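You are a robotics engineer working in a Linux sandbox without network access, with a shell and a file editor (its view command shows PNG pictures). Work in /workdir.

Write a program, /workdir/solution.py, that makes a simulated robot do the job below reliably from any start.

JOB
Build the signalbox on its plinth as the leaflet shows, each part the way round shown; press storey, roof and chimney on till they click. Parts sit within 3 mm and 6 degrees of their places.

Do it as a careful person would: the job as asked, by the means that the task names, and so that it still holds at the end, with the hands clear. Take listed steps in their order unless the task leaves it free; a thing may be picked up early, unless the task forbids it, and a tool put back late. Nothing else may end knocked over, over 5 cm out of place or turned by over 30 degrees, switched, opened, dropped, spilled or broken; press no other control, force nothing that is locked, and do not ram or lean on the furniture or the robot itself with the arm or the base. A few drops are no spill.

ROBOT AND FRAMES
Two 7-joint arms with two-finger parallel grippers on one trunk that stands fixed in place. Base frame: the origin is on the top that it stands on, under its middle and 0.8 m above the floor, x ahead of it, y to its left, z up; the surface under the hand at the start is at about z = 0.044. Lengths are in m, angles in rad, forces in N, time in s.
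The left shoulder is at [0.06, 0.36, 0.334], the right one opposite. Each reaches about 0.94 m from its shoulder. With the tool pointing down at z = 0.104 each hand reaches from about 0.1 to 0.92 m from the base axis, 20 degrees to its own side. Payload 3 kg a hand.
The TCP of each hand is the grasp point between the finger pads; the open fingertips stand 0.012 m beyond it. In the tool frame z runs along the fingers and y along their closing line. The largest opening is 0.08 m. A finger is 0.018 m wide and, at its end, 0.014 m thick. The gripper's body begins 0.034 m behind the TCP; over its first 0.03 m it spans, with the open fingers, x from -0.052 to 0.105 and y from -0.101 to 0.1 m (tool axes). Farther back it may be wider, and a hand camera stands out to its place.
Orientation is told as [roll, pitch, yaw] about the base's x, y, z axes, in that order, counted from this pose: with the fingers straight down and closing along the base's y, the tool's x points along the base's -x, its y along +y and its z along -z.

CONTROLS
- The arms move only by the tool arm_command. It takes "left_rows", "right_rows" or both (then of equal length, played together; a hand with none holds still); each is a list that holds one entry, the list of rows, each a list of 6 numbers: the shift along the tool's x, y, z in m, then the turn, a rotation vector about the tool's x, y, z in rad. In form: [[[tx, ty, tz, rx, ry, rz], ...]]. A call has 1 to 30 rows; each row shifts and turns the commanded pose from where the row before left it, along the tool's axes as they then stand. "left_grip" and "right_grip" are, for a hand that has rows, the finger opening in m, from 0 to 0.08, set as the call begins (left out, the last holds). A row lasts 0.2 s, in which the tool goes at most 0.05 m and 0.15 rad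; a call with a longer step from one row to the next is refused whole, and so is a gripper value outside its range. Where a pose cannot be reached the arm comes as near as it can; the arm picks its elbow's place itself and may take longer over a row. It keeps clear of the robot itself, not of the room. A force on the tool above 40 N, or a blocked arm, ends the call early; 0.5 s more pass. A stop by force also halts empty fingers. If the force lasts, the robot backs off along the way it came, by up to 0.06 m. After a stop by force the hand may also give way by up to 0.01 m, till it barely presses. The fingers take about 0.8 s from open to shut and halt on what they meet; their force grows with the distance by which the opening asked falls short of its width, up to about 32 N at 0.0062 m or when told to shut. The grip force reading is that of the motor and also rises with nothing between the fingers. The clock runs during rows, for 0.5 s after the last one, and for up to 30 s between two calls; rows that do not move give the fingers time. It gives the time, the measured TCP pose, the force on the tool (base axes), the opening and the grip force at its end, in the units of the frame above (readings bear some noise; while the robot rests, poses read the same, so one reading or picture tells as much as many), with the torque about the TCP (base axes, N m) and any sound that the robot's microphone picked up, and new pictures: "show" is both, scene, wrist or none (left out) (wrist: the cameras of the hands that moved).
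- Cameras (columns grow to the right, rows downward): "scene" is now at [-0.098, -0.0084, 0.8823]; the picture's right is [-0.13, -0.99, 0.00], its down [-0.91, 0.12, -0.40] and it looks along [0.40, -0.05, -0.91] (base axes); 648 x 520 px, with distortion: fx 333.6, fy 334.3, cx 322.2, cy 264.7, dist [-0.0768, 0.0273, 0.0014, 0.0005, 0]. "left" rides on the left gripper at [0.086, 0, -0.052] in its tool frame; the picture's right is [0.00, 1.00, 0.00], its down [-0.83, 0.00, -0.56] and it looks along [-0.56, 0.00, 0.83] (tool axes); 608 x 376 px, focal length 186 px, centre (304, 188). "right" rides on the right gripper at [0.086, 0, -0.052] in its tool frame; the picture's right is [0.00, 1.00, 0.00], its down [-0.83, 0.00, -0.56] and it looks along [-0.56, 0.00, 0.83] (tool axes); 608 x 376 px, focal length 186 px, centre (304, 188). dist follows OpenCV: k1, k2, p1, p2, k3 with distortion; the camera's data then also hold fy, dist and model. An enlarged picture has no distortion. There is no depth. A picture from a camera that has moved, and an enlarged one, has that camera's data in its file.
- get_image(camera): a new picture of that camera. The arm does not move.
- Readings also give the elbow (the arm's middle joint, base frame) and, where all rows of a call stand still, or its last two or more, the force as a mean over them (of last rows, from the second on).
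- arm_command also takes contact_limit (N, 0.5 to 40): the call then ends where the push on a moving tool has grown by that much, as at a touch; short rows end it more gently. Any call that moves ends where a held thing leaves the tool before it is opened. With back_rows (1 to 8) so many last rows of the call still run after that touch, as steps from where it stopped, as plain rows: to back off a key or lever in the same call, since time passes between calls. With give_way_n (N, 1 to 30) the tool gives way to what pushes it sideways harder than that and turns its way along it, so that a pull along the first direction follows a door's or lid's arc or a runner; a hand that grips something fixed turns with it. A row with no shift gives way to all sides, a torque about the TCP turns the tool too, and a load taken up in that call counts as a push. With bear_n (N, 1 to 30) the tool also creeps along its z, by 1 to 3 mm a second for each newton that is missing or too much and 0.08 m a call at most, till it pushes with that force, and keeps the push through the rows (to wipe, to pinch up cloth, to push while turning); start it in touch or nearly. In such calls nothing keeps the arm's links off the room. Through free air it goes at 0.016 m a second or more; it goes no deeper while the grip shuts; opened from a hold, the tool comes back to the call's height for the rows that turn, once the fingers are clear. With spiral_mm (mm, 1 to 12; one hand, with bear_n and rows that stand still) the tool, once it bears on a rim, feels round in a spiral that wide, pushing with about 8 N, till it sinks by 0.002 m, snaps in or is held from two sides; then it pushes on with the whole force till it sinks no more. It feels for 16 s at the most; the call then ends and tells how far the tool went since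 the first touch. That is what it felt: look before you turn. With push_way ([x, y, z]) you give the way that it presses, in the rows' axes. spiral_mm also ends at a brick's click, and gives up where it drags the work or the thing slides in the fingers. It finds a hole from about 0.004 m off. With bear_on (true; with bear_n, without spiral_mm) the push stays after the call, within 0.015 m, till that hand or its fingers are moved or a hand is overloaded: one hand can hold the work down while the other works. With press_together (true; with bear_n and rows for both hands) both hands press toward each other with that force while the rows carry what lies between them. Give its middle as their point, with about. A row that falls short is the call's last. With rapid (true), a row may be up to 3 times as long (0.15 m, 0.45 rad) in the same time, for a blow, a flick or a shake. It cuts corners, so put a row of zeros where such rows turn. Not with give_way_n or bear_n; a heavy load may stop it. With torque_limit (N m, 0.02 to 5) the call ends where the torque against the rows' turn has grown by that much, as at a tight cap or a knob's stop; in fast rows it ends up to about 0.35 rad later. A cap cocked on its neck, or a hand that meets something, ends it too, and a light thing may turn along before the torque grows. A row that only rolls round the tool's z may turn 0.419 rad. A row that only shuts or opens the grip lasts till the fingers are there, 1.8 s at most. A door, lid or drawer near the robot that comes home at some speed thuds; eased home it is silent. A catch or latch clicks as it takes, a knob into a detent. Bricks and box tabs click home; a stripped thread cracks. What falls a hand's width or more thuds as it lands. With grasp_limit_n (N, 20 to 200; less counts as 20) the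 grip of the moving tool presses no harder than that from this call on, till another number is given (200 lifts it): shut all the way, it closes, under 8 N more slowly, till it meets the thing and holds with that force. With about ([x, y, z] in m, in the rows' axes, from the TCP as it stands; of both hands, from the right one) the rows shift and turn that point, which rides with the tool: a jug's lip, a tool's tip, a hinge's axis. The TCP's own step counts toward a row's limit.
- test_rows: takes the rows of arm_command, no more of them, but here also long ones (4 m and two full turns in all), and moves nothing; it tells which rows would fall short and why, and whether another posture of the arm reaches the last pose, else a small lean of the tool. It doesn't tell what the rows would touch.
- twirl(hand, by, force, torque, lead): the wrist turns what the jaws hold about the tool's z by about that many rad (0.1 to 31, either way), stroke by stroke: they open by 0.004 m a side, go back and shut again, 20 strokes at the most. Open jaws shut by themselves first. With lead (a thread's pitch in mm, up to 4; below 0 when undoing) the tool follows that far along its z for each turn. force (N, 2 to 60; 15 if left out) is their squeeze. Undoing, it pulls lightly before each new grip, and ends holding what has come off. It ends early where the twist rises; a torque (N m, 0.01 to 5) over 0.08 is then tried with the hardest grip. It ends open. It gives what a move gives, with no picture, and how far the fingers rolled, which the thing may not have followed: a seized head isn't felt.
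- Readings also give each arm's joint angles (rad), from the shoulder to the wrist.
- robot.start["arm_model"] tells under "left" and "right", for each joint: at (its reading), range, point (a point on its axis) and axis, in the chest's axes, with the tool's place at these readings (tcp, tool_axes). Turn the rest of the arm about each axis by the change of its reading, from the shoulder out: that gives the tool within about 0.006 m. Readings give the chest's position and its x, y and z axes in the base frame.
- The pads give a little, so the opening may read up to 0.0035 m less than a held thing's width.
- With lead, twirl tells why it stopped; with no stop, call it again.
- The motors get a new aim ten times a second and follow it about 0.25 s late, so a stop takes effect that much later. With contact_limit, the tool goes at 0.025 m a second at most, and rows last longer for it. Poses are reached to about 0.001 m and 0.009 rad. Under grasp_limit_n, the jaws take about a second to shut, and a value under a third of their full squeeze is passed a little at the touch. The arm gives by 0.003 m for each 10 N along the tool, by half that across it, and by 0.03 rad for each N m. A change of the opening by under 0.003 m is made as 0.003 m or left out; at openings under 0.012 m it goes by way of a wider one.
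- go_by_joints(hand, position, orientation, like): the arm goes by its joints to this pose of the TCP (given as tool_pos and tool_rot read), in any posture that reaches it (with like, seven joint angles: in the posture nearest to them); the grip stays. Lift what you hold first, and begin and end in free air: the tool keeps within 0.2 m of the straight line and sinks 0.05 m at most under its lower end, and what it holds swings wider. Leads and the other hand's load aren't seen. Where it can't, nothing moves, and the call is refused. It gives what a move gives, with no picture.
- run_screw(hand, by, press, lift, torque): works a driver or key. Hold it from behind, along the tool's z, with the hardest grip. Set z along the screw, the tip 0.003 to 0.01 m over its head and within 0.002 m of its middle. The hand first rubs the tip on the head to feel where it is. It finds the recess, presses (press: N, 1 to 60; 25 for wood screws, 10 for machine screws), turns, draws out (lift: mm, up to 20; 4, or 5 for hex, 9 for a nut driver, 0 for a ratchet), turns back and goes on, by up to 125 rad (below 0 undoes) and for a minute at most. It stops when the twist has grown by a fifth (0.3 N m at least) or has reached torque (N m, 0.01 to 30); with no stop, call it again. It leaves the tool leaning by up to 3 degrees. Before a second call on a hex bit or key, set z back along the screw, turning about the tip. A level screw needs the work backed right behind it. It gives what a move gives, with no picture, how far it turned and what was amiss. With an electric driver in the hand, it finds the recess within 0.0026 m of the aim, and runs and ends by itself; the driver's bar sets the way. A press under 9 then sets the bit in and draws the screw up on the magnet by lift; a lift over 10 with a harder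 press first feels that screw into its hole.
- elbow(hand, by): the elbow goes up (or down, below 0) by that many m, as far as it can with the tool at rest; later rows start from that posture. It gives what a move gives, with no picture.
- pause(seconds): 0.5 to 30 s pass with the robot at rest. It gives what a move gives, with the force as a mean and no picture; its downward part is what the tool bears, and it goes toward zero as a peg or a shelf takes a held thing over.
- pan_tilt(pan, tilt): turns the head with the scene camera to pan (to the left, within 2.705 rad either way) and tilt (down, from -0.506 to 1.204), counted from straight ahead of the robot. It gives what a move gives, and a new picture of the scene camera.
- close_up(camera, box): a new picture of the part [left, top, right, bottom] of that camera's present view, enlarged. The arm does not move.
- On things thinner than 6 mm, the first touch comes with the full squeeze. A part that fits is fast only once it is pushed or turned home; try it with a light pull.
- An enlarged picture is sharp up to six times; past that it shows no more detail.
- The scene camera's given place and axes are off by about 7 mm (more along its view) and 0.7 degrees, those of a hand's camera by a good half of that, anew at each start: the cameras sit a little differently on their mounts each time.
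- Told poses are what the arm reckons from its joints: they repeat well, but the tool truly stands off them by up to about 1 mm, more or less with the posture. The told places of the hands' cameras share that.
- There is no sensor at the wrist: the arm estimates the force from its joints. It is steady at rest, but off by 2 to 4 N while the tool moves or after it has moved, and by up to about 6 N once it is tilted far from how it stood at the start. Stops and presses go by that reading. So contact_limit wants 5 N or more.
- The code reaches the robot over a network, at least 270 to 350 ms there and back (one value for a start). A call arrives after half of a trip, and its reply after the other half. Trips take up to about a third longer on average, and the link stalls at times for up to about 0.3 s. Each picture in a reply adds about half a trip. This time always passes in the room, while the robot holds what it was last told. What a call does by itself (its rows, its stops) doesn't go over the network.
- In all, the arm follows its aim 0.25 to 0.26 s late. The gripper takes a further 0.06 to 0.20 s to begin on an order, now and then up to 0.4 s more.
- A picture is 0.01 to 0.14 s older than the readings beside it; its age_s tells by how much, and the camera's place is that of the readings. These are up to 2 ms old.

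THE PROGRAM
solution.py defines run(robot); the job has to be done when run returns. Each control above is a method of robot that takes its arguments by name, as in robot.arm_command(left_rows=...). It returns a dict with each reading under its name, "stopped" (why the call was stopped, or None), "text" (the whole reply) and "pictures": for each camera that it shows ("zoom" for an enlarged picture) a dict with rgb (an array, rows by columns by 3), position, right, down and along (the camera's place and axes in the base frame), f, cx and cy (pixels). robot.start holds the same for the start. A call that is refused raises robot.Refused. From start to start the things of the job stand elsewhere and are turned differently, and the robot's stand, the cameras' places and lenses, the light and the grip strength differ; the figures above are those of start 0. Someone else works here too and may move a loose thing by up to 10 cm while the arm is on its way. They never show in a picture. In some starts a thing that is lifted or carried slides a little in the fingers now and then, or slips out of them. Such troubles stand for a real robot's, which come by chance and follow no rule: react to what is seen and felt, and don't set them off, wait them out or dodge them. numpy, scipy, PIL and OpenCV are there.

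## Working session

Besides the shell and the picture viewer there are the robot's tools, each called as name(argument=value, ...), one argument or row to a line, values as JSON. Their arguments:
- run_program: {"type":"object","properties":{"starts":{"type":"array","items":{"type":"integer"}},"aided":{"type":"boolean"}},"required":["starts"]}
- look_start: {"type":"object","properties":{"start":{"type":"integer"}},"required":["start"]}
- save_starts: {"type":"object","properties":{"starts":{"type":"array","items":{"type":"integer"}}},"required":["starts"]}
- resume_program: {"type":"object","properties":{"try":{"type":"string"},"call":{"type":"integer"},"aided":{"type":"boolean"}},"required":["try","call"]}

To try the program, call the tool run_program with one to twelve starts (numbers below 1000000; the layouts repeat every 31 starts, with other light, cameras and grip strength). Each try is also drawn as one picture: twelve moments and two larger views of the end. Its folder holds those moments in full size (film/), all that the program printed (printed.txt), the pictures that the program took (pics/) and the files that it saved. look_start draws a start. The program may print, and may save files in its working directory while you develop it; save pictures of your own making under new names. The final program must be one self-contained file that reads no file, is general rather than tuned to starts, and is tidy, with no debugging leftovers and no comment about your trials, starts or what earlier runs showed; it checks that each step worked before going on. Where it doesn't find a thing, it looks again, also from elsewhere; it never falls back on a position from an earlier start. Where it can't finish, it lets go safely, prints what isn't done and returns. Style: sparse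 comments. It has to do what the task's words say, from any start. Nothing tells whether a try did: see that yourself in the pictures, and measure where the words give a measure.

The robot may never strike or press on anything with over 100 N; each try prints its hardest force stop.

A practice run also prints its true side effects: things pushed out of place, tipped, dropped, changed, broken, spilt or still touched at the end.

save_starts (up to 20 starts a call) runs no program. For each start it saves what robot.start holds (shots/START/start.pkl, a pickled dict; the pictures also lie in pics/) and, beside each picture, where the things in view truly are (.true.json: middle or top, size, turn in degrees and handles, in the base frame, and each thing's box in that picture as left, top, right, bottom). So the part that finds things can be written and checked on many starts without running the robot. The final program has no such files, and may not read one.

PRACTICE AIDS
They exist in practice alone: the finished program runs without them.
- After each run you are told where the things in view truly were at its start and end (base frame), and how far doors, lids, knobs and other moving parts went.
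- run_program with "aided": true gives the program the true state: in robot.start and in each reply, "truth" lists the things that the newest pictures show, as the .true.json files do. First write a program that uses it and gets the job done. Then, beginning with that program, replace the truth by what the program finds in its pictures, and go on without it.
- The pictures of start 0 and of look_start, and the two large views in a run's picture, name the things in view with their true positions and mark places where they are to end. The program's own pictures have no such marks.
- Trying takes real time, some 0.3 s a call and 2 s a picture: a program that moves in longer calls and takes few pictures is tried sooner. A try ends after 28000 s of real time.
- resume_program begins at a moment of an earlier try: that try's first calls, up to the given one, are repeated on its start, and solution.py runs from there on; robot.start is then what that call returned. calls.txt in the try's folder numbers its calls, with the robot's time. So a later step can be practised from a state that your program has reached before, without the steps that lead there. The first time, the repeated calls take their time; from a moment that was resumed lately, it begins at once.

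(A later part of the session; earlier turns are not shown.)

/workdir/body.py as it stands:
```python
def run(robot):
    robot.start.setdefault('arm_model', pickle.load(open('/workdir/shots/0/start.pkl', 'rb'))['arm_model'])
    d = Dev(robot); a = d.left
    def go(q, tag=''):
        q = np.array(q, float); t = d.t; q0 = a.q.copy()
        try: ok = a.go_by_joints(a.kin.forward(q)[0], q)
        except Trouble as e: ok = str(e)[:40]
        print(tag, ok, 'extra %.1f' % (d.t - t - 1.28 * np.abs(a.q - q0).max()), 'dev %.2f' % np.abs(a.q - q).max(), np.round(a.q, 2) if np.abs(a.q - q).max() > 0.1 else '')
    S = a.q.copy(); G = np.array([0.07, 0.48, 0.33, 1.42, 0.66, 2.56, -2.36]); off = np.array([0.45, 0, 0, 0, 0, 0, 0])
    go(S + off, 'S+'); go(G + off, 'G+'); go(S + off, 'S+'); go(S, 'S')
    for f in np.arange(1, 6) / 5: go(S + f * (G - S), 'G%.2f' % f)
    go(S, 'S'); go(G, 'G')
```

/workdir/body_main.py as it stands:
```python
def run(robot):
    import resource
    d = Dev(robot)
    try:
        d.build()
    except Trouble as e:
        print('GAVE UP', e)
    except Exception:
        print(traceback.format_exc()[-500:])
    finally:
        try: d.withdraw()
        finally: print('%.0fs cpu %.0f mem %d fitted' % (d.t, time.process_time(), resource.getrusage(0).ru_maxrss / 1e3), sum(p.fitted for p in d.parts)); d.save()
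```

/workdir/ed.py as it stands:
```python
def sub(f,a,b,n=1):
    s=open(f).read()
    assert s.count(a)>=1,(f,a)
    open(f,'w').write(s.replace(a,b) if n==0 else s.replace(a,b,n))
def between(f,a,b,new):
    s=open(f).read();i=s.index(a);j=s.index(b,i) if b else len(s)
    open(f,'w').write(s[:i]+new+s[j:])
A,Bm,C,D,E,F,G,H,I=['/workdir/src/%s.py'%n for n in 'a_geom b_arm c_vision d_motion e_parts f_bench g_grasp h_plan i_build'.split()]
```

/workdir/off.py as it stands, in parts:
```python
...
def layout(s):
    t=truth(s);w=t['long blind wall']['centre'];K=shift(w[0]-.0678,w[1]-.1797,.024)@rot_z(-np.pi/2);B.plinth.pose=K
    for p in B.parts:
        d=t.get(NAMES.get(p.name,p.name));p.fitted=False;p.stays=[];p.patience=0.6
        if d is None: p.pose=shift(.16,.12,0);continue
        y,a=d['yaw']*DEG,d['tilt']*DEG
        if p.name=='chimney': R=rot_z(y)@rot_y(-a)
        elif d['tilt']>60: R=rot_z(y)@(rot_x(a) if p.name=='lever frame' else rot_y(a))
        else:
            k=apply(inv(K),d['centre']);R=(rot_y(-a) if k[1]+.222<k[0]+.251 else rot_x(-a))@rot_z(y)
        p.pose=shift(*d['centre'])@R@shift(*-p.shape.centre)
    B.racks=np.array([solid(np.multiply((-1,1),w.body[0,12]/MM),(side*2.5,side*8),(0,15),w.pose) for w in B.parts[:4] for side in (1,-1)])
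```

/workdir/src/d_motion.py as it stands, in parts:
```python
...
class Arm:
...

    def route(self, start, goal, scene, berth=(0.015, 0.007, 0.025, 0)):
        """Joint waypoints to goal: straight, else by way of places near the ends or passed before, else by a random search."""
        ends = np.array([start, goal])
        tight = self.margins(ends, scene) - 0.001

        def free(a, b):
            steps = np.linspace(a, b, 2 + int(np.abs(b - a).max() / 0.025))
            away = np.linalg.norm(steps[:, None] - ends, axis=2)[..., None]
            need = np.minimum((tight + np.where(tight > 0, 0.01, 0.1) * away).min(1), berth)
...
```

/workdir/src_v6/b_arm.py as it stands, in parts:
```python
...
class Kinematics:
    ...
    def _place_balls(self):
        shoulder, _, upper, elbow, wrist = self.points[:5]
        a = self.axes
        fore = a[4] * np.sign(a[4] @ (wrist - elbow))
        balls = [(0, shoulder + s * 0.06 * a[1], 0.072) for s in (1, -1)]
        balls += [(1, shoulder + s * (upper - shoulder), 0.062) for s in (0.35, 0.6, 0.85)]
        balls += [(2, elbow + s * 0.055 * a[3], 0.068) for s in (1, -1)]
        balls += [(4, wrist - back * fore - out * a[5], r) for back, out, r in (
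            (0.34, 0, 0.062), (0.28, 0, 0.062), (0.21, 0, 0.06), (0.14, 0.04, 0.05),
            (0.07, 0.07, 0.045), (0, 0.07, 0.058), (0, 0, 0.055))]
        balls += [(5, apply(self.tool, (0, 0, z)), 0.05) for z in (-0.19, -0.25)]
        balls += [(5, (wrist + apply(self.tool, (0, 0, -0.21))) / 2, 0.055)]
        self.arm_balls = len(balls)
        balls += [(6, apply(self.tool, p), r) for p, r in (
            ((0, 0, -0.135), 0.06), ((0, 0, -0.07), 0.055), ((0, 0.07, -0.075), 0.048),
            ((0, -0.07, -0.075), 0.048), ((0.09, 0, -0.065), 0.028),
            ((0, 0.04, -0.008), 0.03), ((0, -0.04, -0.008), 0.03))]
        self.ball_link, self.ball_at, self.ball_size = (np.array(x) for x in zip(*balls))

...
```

```bash
cd /workdir && cat > e1.py <<'EOF'
from ed import *
sub(Bm,"((0.09, 0, -0.065), 0.028),\n","((0.09, 0, -0.065), 0.028), ((-0.035, 0, -0.06), 0.04),\n")
EOF
python3 e1.py; cat t4.py; (python3 t4.py "range(0,31,2)" floor lever stairs > t4a.txt 2>&1 &) ; timeout 570 python3 t4.py "range(1,31,2)" floor lever stairs > t4b.txt 2>&1; cut -c1-200 t4a.txt t4b.txt
```

```text
from off import *
notes=[];B.note=lambda *w: notes.append(w)
def timed(arm,goal,scene):
    try: P=arm.route(arm.way_out(arm.q,scene),arm.way_out(goal,scene),scene);L=arm.mileage(P);o=('(%.1fm)'%L if arm.holds and L>0.8 else '')+('F' if abs(goal[4])>1.9 else '')
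    except NoWay: o='**NOWAY'
    else: arm.trail=arm.trail[-6:]+P
    arm.q=goal;arm.tool=arm.kin.forward(goal)[0]
    return o
def home(a): a.holds=None;a.q=PARKED;a.tool=a.kin.forward(PARKED)[0]
def trial(p):
    o=p.name[:5];t0=time.process_time()
    for rep in range(4):
        try:
            c=B.choose_grasp(p)
            if not c or c.value<DOUBTFUL:
                ob=None if p.aside else B.obstacle(p)
                if ob: ob.aside=True;o+=' {'+trial(ob)+'}';ob.aside=False;continue
                d=B.choose_drag(p)
                if d: o+=' drag'+d.arm.name[0]+str(np.round(d.travel[:2]*1e3))+'top'*(d.side is UP);p.pose=shift(*d.travel)@p.pose;continue
                c=B.choose_grasp(p)
                if not c: raise Trouble()
            arm,p.pose,q,ap,op,g,w,_=c;o+=' %s%.2g%s'%(arm.name[0].upper(),notes[-1][2],'k%d'%notes[-1][4] if notes[-1][4] else '');arm.width=op
            o+=timed(arm,q,B.scene())
            arm.q=arm.kin.follow(raised(p.pose@ap,B.overhead(p,p.pose))[None],[q],10)[0][0];arm.width=w;arm.holds,arm.hold=p,inv(g)
            t=B.destination(arm,p,g,w)
            if t.kind=='meeting':
                o+='>m'+timed(arm,t.posture,B.scene(p));p.pose=t.pose;k=t.taker;k.arm.width=k.opening;o+='+'+timed(k.arm,k.posture,B.scene())+'@%.2f'%apply(t.pose,p.shape.centre)[2]
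                home(arm);arm=k.arm;arm.q=arm.kin.follow((t.pose@k.grasp)[None],[k.posture],10)[0][0];arm.holds,arm.hold,arm.width=p,inv(k.grasp),k.width
                t=B.destination(arm,p,k.grasp,k.width)
            if not t.kind: o+='**NOSET';break
            o+='>'+t.kind[:2]+timed(arm,t.posture,B.scene(p))
        except Trouble as e: o+=' **NOGRASP';break
        finally:
            for a in B.arms: home(a)
        p.pose=t.pose;p.patience*=0.7
        if t.kind=='seat': break
    return o+' [%.0fs]'%(time.process_time()-t0)
if __name__=='__main__':
  for s in eval(sys.argv[1]):
    layout(s);out=[]
    for p in B.parts:
        if len(sys.argv)<3 or any(k in p.name for k in sys.argv[2:]): out.append(trial(p))
        p.pose=B.seat_of(p)
    print(s,'|'.join(out),flush=True)
0 floor R0.27>se [2s]|lever L0.71>se [2s]|stair L0.077>st R0.27>se [9s]
2 floor R0.36>se [2s]|lever L0.71>se [2s]|stair L0.14>m+@0.30>seF [6s]
Traceback (most recent call last):
  File "/workdir/t4.py", line 42, in <module>
    if len(sys.argv)<3 or any(k in p.name for k in sys.argv[2:]): out.append(trial(p))
                                                                             ~~~~~^^^
  File "/workdir/t4.py", line 18, in trial
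    d=B.choose_drag(p)
TypeError: Planner.choose_drag() missing 1 required positional argument: 'least'
```

```bash
cd /workdir && pkill -f t4.py; sed -i 's/d=B.choose_drag(p)/d=B.choose_drag(p,0.002 if c else 0)/; s/if d: o+=/if d: p.visited+=[p.middle(),p.middle()+d.travel];o+=/' t4.py; sed -i 's/p.fitted=False;p.stays=\[\];p.patience=0.6/p.fitted=False;p.stays=[];p.patience=0.6;p.visited=[]/' off.py; (python3 t4.py "range(0,31,2)" floor lever stairs > t4a.txt 2>&1 &) ; timeout 570 python3 t4.py "range(1,31,2)" floor lever stairs > t4b.txt 2>&1; cut -c1-200 t4a.txt t4b.txt
```

```text
0 floor R0.27>se [1s]|lever L0.71>se [2s]|stair L0.077>st R0.27>se [8s]
2 floor R0.36>se [2s]|lever L0.71>se [2s]|stair L0.14>m+@0.30>seF [7s]
4 floor R0.67>se [1s]|lever L0.11>se [2s]|stair L0.15>st L0.27>seF [12s]
6 floor R0.48>se [1s]|lever L0.71>se [2s]|stair R0.098>m(1.4m)F+F@0.12>se(1.1m)F [15s]
8 floor R0.8>se [1s]|lever R0.25F>se(2.3m) [4s]|stair L0.017>st R0.14>m+F@0.30>se [21s]
10 floor L0.21F>se [2s]|lever R0.48>se [3s]|stair R0.17>st L0.1>se [13s]
12 floor R0.67>se [1s]|lever L0.28>se [2s]|stair L0.073>st L0.27>seF [11s]
14 floor L0.15F>se [2s]|lever L0.086>se [6s]|stair L0.15>st L0.27>seF [11s]
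16 floor L0.13>se [9s]|lever R0.24F>se(2.1m) [6s]|stair R0.27>se [2s]
18 floor R0.67>se [1s]|lever L0.3>se [2s]|stair L0.16>st L0.27>seF [10s]
20 floor R0.53>se [1s]|lever L0.67>se [3s]|stair L0.053>st L0.27>seF [8s]
22 floor R0.67>se [1s]|lever L0.26>se [3s]|stair L0.16>st L0.27>seF [10s]
24 floor R0.77>se [1s]|lever L0.071>se [5s]|stair R0.11F>se [2s]
26 floor R0.64>se [1s]|lever L0.21k5>se [11s]|stair R0.14>m+F@0.30>se [10s]
28 floor dragr[ 81. -58.]top L0.3F>se [17s]|lever L0.71>se [3s]|stair L0.15>st L0.27>seF [11s]
1 floor R0.36>se [1s]|lever dragr[11. 59.]top L0.29>se [56s]|stair L0.083>st L0.27>se [19s]
3 floor L0.0068F>se [6s]|lever L0.71>se [2s]|stair L0.37>se [4s]
5 floor R0.75>se [2s]|lever L0.084>se [6s]|stair L0.16>st R0.27>se(2.2m) [9s]
7 floor L0.18F>se [2s]|lever L0.18>se [2s]|stair R0.14>st R0.27>se(2.2m) [9s]
9 floor L0.23F>se [2s]|lever L0.71>se [3s]|stair R0.16>st R0.27>se [9s]
11 floor R0.58>se [2s]|lever L0.35>se [2s]|stair L0.16>st L0.27>seF [11s]
13 floor R0.52>se [2s]|lever L0.47>se [2s]|stair R0.27>se [2s]
15 floor R0.79>se [1s]|lever L0.01k6>m+F@0.20>se [21s]|stair dragl[-1. 60.]top R0.26>se [27s]
17 floor R0.49>se [2s]|lever L0.12>se [3s]|stair L0.1>m+F@0.30>se [6s]
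19 floor R0.61>se [1s]|lever L0.71>se [3s]|stair L0.14>m+@0.30>seF [6s]
21 floor R0.12>st R0.79>se [4s]|lever L0.27>se [2s]|stair L0.16>st L0.27>seF [10s]
23 floor R0.54>se [1s]|lever L0.65>se [2s]|stair L0.15>st L0.27>seF [7s]
25 floor R0.5>se [1s]|lever dragl[ 12. -27.]top L0.043>se [46s]|stair L0.14>st R0.27>se [8s]
27 floor R0.52>se [2s]|lever R0.039F>se(0.8m) [5s]|stair L0.39>se [4s]
29 floor R0.67>se [2s]|lever L0.71>se [2s]|stair L0.13>se [3s]
```

```bash
cd /workdir && tail -1 t4a.txt; sed -i 's/berth=(0.015, 0.007, 0.025, 0)/berth=(0.015, 0.015, 0.025, 0)/' src/d_motion.py && cp body_main.py body.py && sh build_dev.sh && cp -r src src_v7
```

```text
30 floor L0.78>se [2s]|lever dragr[  2. 100.]top R0.033F>mF+@0.30>se [71s]|stair R0.16>st L0.27>seF [13s]
```

run_program(
  starts=[251,256,263,264,269,274],
)

```text
start 251: the program ran to its end; ended at 1200 s after 644 calls; force stops 0; side effects: none; picture: runs/033_start251/film.png
truly, at the start (base frame, m): long blind wall middle [0.497, 0.26, 0.044], turned -90.0 degrees; short blind wall middle [0.407, 0.26, 0.044], turned -90.0 degrees; door wall middle [0.362, 0.26, 0.044], turned -90.0 degrees; window wall middle [0.452, 0.26, 0.044], turned -90.0 degrees; plank floor middle [0.189, 0.273, 0.019], turned 41.0 degrees; lever frame middle [0.261, 0.053, 0.034], turned -45.0 degrees; black model heater middle [0.257, -0.31, 0.036], turned -90.0 degrees; green staircase middle [0.179, -0.016, 0.039], turned 132.0 degrees; glazed storey middle [0.159, 0.142, 0.036], turned 172.0 degrees; slate roof middle [0.197, -0.19, 0.029], turned 11.0 degrees; brick chimney middle [0.322, -0.306, 0.022], turned -1.0 degrees; tied bundle of pipes middle [0.577, -0.116, 0.072], turned -90.0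 degrees; pipe with the small wire loop middle [0.613, -0.105, 0.071], turned -90.0 degrees; leaflet middle [0.44, -0.257, 0.147], turned -90.0 degrees; yellow wagon middle [0.594, -0.122, 0.04], turned -90.0 degrees; digger stick middle [0.629, -0.412, 0.229], turned to -0.0 degrees (shut 0.0, open 28.0)
truly, at the end (base frame, m): long blind wall middle [0.456, 0.079, 0.054], turned -90.0 degrees; short blind wall middle [0.43, 0.028, 0.054], turned 180.0 degrees; door wall middle [0.43, 0.132, 0.054], turned 180.0 degrees; window wall middle [0.404, 0.08, 0.054], turned -90.0 degrees; plank floor middle [0.429, 0.08, 0.088], turned -90.0 degrees; lever frame middle [0.42, 0.074, 0.108], turned -90.0 degrees; black model heater middle [0.44, 0.116, 0.11], turned -88.0 degrees; green staircase middle [0.425, 0.007, 0.056], turned -90.0 degrees; glazed storey middle [0.429, 0.08, 0.116], turned -90.0 degrees; slate roof middle [0.429, 0.08, 0.157], turned -90.0 degrees; brick chimney middle [0.429, 0.11, 0.185], turned 0.0 degrees
truly, parts that move: digger stick turns from 0 (shut) to 28 (open) degrees: -0 at the start, -0 to -0 on the way, -0 at the end; stick push rod turns from 0 (shut) to 80 (open) degrees: 0 at the start, 0 to 0 on the way, 0 at the end; yellow wagon fourth wheelset turns from 0 (shut) to 360 (open) degrees: -0 at the start, -0 to -0 on the way, -0 at the end; bucket link turns from 0 (shut) to 80 (open) degrees: 0 at the start, 0 to 0 on the way, 0 at the end; servo push rod turns from 0 (shut) to 80 (open) degrees: 0 at the start, 0 to 0 on the way, 0 at the end; servo horn turns from 0 (shut) to 80 (open) degrees: -0 at the start, -0 to -0 on the way, -0 at the end; bucket rocker turns from 0 (shut) to 80 (open) degrees: -0 at the start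, -0 to -0 on the way, -0 at the end; yellow wagon third wheelset turns from 0 (shut) to 360 (open) degrees: -0 at the start, -0 to -0 on the way, -0 at the end
1200s cpu 130 mem 816 fitted 11

start 256: the program ran to its end; ended at 1374 s after 707 calls; force stops 0; side effects: none; picture: runs/033_start256/film.png
truly, at the start (base frame, m): long blind wall middle [0.497, 0.21, 0.044], turned -90.0 degrees; short blind wall middle [0.407, 0.21, 0.044], turned -90.0 degrees; door wall middle [0.362, 0.21, 0.044], turned -90.0 degrees; window wall middle [0.452, 0.21, 0.044], turned -90.0 degrees; plank floor middle [0.261, 0.239, 0.023], turned 8.0 degrees; lever frame middle [0.216, -0.453, 0.034], turned 2.0 degrees; black model heater middle [0.257, -0.36, 0.036], turned -90.0 degrees; glazed storey middle [0.241, 0.022, 0.042], turned -19.0 degrees; slate roof middle [0.269, -0.098, 0.031], turned -90.0 degrees; brick chimney middle [0.295, -0.428, 0.022], turned -7.0 degrees; stick push rod middle [0.655, -0.467, 0.261], turned to 0.0 degrees (shut 0.0, open 80.0); digger stick middle [0.628, -0.462, 0.229], turned to -0.0 degrees (shut 0.0, open 28.0); servo horn middle [0.626, -0.475, 0.238], turned to -0.0 degrees (shut 0.0, open 80.0); stick servo horn middle [0.661, -0.47, 0.237], turned to -0.0 degrees (shut 0.0, open 80.0); servo push rod middle [0.612, -0.472, 0.214], turned to 0.0 degrees (shut 0.0, open 80.0); bucket rocker middle [0.603, -0.455, 0.184], turned to -0.0 degrees (shut 0.0, open 80.0)
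truly, at the end (base frame, m): long blind wall middle [0.456, 0.029, 0.054], turned -90.0 degrees; short blind wall middle [0.43, -0.022, 0.054], turned 180.0 degrees; door wall middle [0.43, 0.082, 0.054], turned 180.0 degrees; window wall middle [0.404, 0.03, 0.054], turned -90.0 degrees; plank floor middle [0.43, 0.03, 0.088], turned -90.0 degrees; lever frame middle [0.421, 0.024, 0.108], turned -90.0 degrees; black model heater middle [0.441, 0.066, 0.11], turned -84.0 degrees; green staircase middle [0.425, -0.043, 0.056], turned -90.0 degrees; glazed storey middle [0.43, 0.03, 0.116], turned -90.0 degrees; slate roof middle [0.43, 0.03, 0.156], turned -90.0 degrees; brick chimney middle [0.43, 0.06, 0.185], turned -179.0 degrees
truly, parts that move: stick push rod turns from 0 (shut) to 80 (open) degrees: 0 at the start, 0 to 0 on the way, 0 at the end; digger stick turns from 0 (shut) to 28 (open) degrees: -0 at the start, -0 to -0 on the way, -0 at the end; servo horn turns from 0 (shut) to 80 (open) degrees: -0 at the start, -0 to -0 on the way, -0 at the end; stick servo horn turns from 0 (shut) to 80 (open) degrees: -0 at the start, -0 to -0 on the way, -0 at the end; servo push rod turns from 0 (shut) to 80 (open) degrees: 0 at the start, 0 to 0 on the way, 0 at the end; bucket rocker turns from 0 (shut) to 80 (open) degrees: -0 at the start, -0 to -0 on the way, -0 at the end; yellow wagon fourth wheelset turns from 0 (shut) to 360 (open) degrees: -0 at the start, -0 to -0 on the way, -0 at the end; yellow wagon third wheelset turns from 0 (shut) to 360 (open) degrees: -0 at the start, -0 to -0 on the way, -0 at the end
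1373s cpu 180 mem 757 fitted 11

start 263: the program ran to its end; ended at 1701 s after 868 calls; force stops 0; side effects: none; picture: runs/033_start263/film.png
truly, at the start (base frame, m): long blind wall middle [0.497, 0.26, 0.044], turned -90.0 degrees; short blind wall middle [0.407, 0.26, 0.044], turned -90.0 degrees; door wall middle [0.362, 0.26, 0.044], turned -90.0 degrees; window wall middle [0.452, 0.26, 0.044], turned -90.0 degrees; plank floor middle [0.256, 0.289, 0.023], turned 25.0 degrees; lever frame middle [0.171, -0.189, 0.006], turned -63.0 degrees; black model heater middle [0.279, -0.459, 0.036], turned 18.0 degrees; green staircase middle [0.184, -0.302, 0.032], turned -179.0 degrees; glazed storey middle [0.163, 0.106, 0.036], turned 24.0 degrees; slate roof middle [0.232, -0.058, 0.031], turned 124.0 degrees; brick chimney middle [0.258, -0.389, 0.022], turned 22.0 degrees; digger stick middle [0.629, -0.412, 0.229], turned to -0.0 degrees (shut 0.0, open 28.0); stick push rod middle [0.655, -0.417, 0.261], turned to 0.0 degrees (shut 0.0, open 80.0); stick servo horn middle [0.661, -0.42, 0.237], turned to -0.0 degrees (shut 0.0, open 80.0); bucket rocker middle [0.603, -0.405, 0.184], turned to -0.0 degrees (shut 0.0, open 80.0); servo push rod middle [0.612, -0.422, 0.214], turned to 0.0 degrees (shut 0.0, open 80.0)
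truly, at the end (base frame, m): long blind wall middle [0.456, 0.08, 0.054], turned -90.0 degrees; short blind wall middle [0.43, 0.028, 0.054], turned 180.0 degrees; door wall middle [0.43, 0.133, 0.054], turned 180.0 degrees; window wall middle [0.404, 0.08, 0.054], turned -90.0 degrees; plank floor middle [0.43, 0.081, 0.088], turned -90.0 degrees; lever frame middle [0.421, 0.075, 0.108], turned 90.0 degrees; black model heater middle [0.441, 0.117, 0.11], turned -25.0 degrees; green staircase middle [0.425, 0.007, 0.056], turned -90.0 degrees; glazed storey middle [0.43, 0.081, 0.116], turned -90.0 degrees; slate roof middle [0.43, 0.081, 0.156], turned -90.0 degrees; brick chimney middle [0.43, 0.111, 0.185], turned 180.0 degrees
truly, parts that move: digger stick turns from 0 (shut) to 28 (open) degrees: -0 at the start, -0 to -0 on the way, -0 at the end; stick push rod turns from 0 (shut) to 80 (open) degrees: 0 at the start, 0 to 0 on the way, 0 at the end; stick servo horn turns from 0 (shut) to 80 (open) degrees: -0 at the start, -0 to -0 on the way, -0 at the end; bucket rocker turns from 0 (shut) to 80 (open) degrees: -0 at the start, -0 to -0 on the way, -0 at the end; servo push rod turns from 0 (shut) to 80 (open) degrees: 0 at the start, 0 to 0 on the way, 0 at the end; yellow wagon fourth wheelset turns from 0 (shut) to 360 (open) degrees: -0 at the start, -0 to -0 on the way, -0 at the end; bucket link turns from 0 (shut) to 80 (open) degrees: 0 at the start, 0 to 0 on the way, 0 at the end; yellow wagon third wheelset turns from 0 (shut) to 360 (open) degrees: -0 at the start, -0 to -0 on the way, -0 at the end
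1323s the stairs slipped out of the fingers
1422s the stairs slipped out of the fingers
1700s cpu 260 mem 812 fitted 11

start 264: the program ran to its end; ended at 1356 s after 687 calls; force stops 0; side effects: none; picture: runs/033_start264/film.png
truly, at the start (base frame, m): long blind wall middle [0.497, 0.26, 0.044], turned -90.0 degrees; short blind wall middle [0.407, 0.26, 0.044], turned -90.0 degrees; door wall middle [0.362, 0.26, 0.044], turned -90.0 degrees; window wall middle [0.452, 0.26, 0.044], turned -90.0 degrees; plank floor middle [0.367, 0.356, 0.013], turned 180.0 degrees; lever frame middle [0.211, -0.452, 0.034], turned 112.0 degrees; black model heater middle [0.257, -0.31, 0.036], turned -90.0 degrees; green staircase middle [0.216, -0.255, 0.046], turned -167.0 degrees; glazed storey middle [0.286, 0.273, 0.042], turned -8.0 degrees; slate roof middle [0.22, -0.119, 0.031], turned 91.0 degrees; brick chimney middle [0.304, -0.385, 0.022], turned -75.0 degrees; tied bundle of pipes middle [0.577, -0.117, 0.072], turned -90.0 degrees; pipe with the small wire loop middle [0.613, -0.105, 0.071], turned -90.0 degrees; model yard hut middle [0.691, -0.086, 0.075], turned -90.0 degrees; yellow wagon middle [0.594, -0.122, 0.04], turned -90.0 degrees; model goods shed middle [0.755, -0.151, 0.085], turned -90.0 degrees
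truly, at the end (base frame, m): long blind wall middle [0.456, 0.08, 0.054], turned -90.0 degrees; short blind wall middle [0.43, 0.029, 0.054], turned 180.0 degrees; door wall middle [0.429, 0.132, 0.054], turned -180.0 degrees; window wall middle [0.404, 0.081, 0.054], turned -90.0 degrees; plank floor middle [0.431, 0.081, 0.088], turned -90.0 degrees; lever frame middle [0.422, 0.075, 0.108], turned -90.0 degrees; black model heater middle [0.442, 0.117, 0.11], turned -85.0 degrees; green staircase middle [0.425, 0.007, 0.056], turned -90.0 degrees; glazed storey middle [0.431, 0.081, 0.116], turned -90.0 degrees; slate roof middle [0.431, 0.081, 0.157], turned -90.0 degrees; brick chimney middle [0.431, 0.111, 0.185], turned 180.0 degrees
truly, parts that move: yellow wagon fourth wheelset turns from 0 (shut) to 360 (open) degrees: -0 at the start, -0 to -0 on the way, -0 at the end; yellow wagon third wheelset turns from 0 (shut) to 360 (open) degrees: -0 at the start, -0 to -0 on the way, -0 at the end; bucket link turns from 0 (shut) to 80 (open) degrees: 0 at the start, 0 to 0 on the way, 0 at the end; servo push rod turns from 0 (shut) to 80 (open) degrees: 0 at the start, 0 to 0 on the way, 0 at the end; bucket rocker turns from 0 (shut) to 80 (open) degrees: -0 at the start, -0 to -0 on the way, -0 at the end; digger stick turns from 0 (shut) to 28 (open) degrees: -0 at the start, -0 to -0 on the way, -0 at the end; lifting hook turns from 0 (shut) to 70 (open) degrees: -0 at the start, -0 to -0 on the way, -0 at the end; digger coupler turns from 0 (shut) to 22 (open) degrees: -0 at the start, -0 to -0 on the way, -0 at the end
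433s the door wall slipped out of the fingers
1356s cpu 167 mem 809 fitted 11

start 269: the program ran to its end; ended at 1342 s after 670 calls; force stops 0; side effects: none; picture: runs/033_start269/film.png
truly, at the start (base frame, m): long blind wall middle [0.497, 0.26, 0.044], turned -90.0 degrees; short blind wall middle [0.407, 0.26, 0.044], turned -90.0 degrees; door wall middle [0.362, 0.26, 0.044], turned -90.0 degrees; window wall middle [0.452, 0.26, 0.044], turned -90.0 degrees; plank floor middle [0.209, 0.32, 0.023], turned -125.0 degrees; lever frame middle [0.299, -0.201, 0.034], turned -127.0 degrees; black model heater middle [0.257, -0.31, 0.036], turned -90.0 degrees; green staircase middle [0.177, -0.129, 0.032], turned -37.0 degrees; glazed storey middle [0.191, 0.106, 0.039], turned 113.0 degrees; slate roof middle [0.219, -0.017, 0.031], turned 8.0 degrees; brick chimney middle [0.256, -0.429, 0.022], turned -55.0 degrees; digger stick middle [0.628, -0.412, 0.229], turned to -0.0 degrees (shut 0.0, open 28.0); leaflet middle [0.44, -0.257, 0.147], turned -90.0 degrees; stick push rod middle [0.655, -0.417, 0.261], turned to 0.0 degrees (shut 0.0, open 80.0); servo horn middle [0.626, -0.425, 0.238], turned to -0.0 degrees (shut 0.0, open 80.0); bucket rocker middle [0.603, -0.405, 0.184], turned to -0.0 degrees (shut 0.0, open 80.0)
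truly, at the end (base frame, m): long blind wall middle [0.456, 0.08, 0.054], turned -90.0 degrees; short blind wall middle [0.43, 0.028, 0.054], turned -180.0 degrees; door wall middle [0.43, 0.133, 0.054], turned -180.0 degrees; window wall middle [0.404, 0.08, 0.054], turned -90.0 degrees; plank floor middle [0.43, 0.081, 0.088], turned -90.0 degrees; lever frame middle [0.422, 0.075, 0.108], turned -90.0 degrees; black model heater middle [0.441, 0.117, 0.11], turned -74.0 degrees; green staircase middle [0.425, 0.007, 0.056], turned -90.0 degrees; glazed storey middle [0.43, 0.081, 0.116], turned -90.0 degrees; slate roof middle [0.43, 0.081, 0.156], turned -90.0 degrees; brick chimney middle [0.43, 0.111, 0.185], turned -180.0 degrees
truly, parts that move: digger stick turns from 0 (shut) to 28 (open) degrees: -0 at the start, -0 to -0 on the way, -0 at the end; stick push rod turns from 0 (shut) to 80 (open) degrees: 0 at the start, 0 to 0 on the way, 0 at the end; servo horn turns from 0 (shut) to 80 (open) degrees: -0 at the start, -0 to -0 on the way, -0 at the end; bucket rocker turns from 0 (shut) to 80 (open) degrees: -0 at the start, -0 to -0 on the way, -0 at the end; yellow wagon fourth wheelset turns from 0 (shut) to 360 (open) degrees: -0 at the start, -0 to -0 on the way, -0 at the end; bucket link turns from 0 (shut) to 80 (open) degrees: 0 at the start, 0 to 0 on the way, 0 at the end; servo push rod turns from 0 (shut) to 80 (open) degrees: 0 at the start, 0 to 0 on the way, 0 at the end; yellow wagon third wheelset turns from 0 (shut) to 360 (open) degrees: -0 at the start, -0 to -0 on the way, -0 at the end
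1342s cpu 138 mem 821 fitted 11

start 274: the program ran to its end; ended at 1214 s after 624 calls; force stops 0; side effects: none; picture: runs/033_start274/film.png
truly, at the start (base frame, m): long blind wall middle [0.497, 0.26, 0.044], turned -90.0 degrees; short blind wall middle [0.407, 0.26, 0.044], turned -90.0 degrees; door wall middle [0.362, 0.26, 0.044], turned -90.0 degrees; window wall middle [0.452, 0.26, 0.044], turned -90.0 degrees; plank floor middle [0.355, 0.349, 0.018], turned 12.0 degrees; lever frame middle [0.34, 0.011, 0.034], turned -41.0 degrees; black model heater middle [0.257, -0.31, 0.036], turned -90.0 degrees; green staircase middle [0.151, 0.109, 0.011], turned 75.0 degrees; glazed storey middle [0.269, 0.11, 0.042], turned -90.0 degrees; slate roof middle [0.2, -0.078, 0.03], turned -66.0 degrees; brick chimney middle [0.265, -0.45, 0.022], turned -90.0 degrees; tied bundle of pipes middle [0.577, -0.116, 0.072], turned -90.0 degrees; pipe with the small wire loop middle [0.613, -0.105, 0.071], turned -90.0 degrees; digger stick middle [0.629, -0.412, 0.229], turned to -0.0 degrees (shut 0.0, open 28.0); stick push rod middle [0.655, -0.417, 0.261], turned to 0.0 degrees (shut 0.0, open 80.0); model goods shed middle [0.755, -0.15, 0.085], turned -90.0 degrees
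truly, at the end (base frame, m): long blind wall middle [0.456, 0.08, 0.054], turned -90.0 degrees; short blind wall middle [0.429, 0.028, 0.054], turned 180.0 degrees; door wall middle [0.43, 0.132, 0.054], turned -180.0 degrees; window wall middle [0.404, 0.08, 0.054], turned -90.0 degrees; plank floor middle [0.43, 0.08, 0.088], turned -90.0 degrees; lever frame middle [0.422, 0.073, 0.108], turned -90.0 degrees; black model heater middle [0.442, 0.116, 0.11], turned -95.0 degrees; green staircase middle [0.425, 0.006, 0.056], turned -90.0 degrees; glazed storey middle [0.43, 0.08, 0.116], turned -90.0 degrees; slate roof middle [0.43, 0.08, 0.157], turned -90.0 degrees; brick chimney middle [0.43, 0.11, 0.185], turned -179.0 degrees
truly, parts that move: digger stick turns from 0 (shut) to 28 (open) degrees: -0 at the start, -0 to -0 on the way, -0 at the end; stick push rod turns from 0 (shut) to 80 (open) degrees: 0 at the start, 0 to 0 on the way, 0 at the end; stick servo horn turns from 0 (shut) to 80 (open) degrees: -0 at the start, -0 to -0 on the way, -0 at the end; bucket rocker turns from 0 (shut) to 80 (open) degrees: -0 at the start, -0 to -0 on the way, -0 at the end; yellow wagon fourth wheelset turns from 0 (shut) to 360 (open) degrees: -0 at the start, -0 to -0 on the way, -0 at the end; bucket link turns from 0 (shut) to 80 (open) degrees: 0 at the start, 0 to 0 on the way, 0 at the end; servo push rod turns from 0 (shut) to 80 (open) degrees: 0 at the start, 0 to 0 on the way, 0 at the end; yellow wagon third wheelset turns from 0 (shut) to 360 (open) degrees: -0 at the start, -0 to -0 on the way, -0 at the end
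1078s the left arm strays from its way
1213s cpu 153 mem 795 fitted 11
```

```bash
cd /workdir; ls; ls runs | tail -12
```

```text
body.py
body_drop.py
body_main.py
build_dev.sh
cal.pkl
cal19.py
calib_dev.py
dbg.py
dev.py
devhead.py
devtail.py
e1.py
ed.py
faces.pkl
fix19.pkl
gbj.npy
gbj.pkl
gbj2.pkl
gbjF.npy
lg.py
lib0.py
m19.py
m_plinth.py
mkres.py
mkresume.py
mont.py
nn.sh
nw17_0.pkl
nw17_1.pkl
o0.txt
o1.txt
o2.txt
off.py
ped.pkl
pics
probeD.pkl
pv.py
rawq.py
runs
short.pkl
shots
solution.py
src
src_v1
src_v2
src_v3
src_v4
src_v5
src_v6
src_v7
start0
summ.py
t.py
t10.py
t11.py
t12.py
t13.py
t14.py
t15.py
t16.py
t17.py
t18.py
t19.py
t2.py
t20.py
t21.py
t22.py
t23.py
t24.py
t25.py
t26.py
t27.py
t28.py
t29.py
t3.py
t30.py
t31.py
t32.py
t33.py
t34.py
t35.py
t36.py
t37.py
t38.py
t39.py
t4.py
t4a.txt
t4b.txt
t5.py
t6.py
t7.py
t8.py
t9.py
tp.pkl
v
v1.py
v2.py
v3.py
v4.py
v5.py
v6.py
v7.py
v8.py
v9.py
030_start234
030_start242
030_start245
030_start247
031_start228
032_start228
033_start251
033_start256
033_start263
033_start264
033_start269
033_start274
```

```bash
cd /workdir; for r in runs/033_*; do echo == $r; grep -c leant $r/raw.txt; grep leant $r/raw.txt | head; grep -i "way round" $r/notes.txt | head -5; tail -3 $r/printed.txt; done
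```

```text
== runs/033_start251
0
[328 644s p93] way round -2.0 2
[364 710s p97] way round 1.0
[367 715s p99] way round 0
1200s cpu 130 mem 816 fitted 11
== runs/033_start256
0
[422 837s p93] way round 2.0 2
[445 876s p97] way round 3.0
[448 881s p99] way round 2.0
1373s cpu 180 mem 757 fitted 11
== runs/033_start263
0
[400 806s p98] way round 3.0 3
[437 876s p102] way round 0
[440 880s p104] way round 0
1323s the stairs slipped out of the fingers
1422s the stairs slipped out of the fingers
1700s cpu 260 mem 812 fitted 11
== runs/033_start264
1
the right forearm leant on something, up to 9 N
[462 904s p101] way round 2.0 3
[478 936s p103] way round 0
[480 940s p104] way round 0
433s the door wall slipped out of the fingers
1356s cpu 167 mem 809 fitted 11
== runs/033_start269
0
[394 809s p103] way round 2.0 2
[436 892s p107] way round 1.0
[439 897s p109] way round 0
1342s cpu 138 mem 821 fitted 11
== runs/033_start274
0
[318 637s p92] way round 2.0 2
[336 667s p95] way round 0
[338 671s p96] way round 0
1078s the left arm strays from its way
1213s cpu 153 mem 795 fitted 11
```

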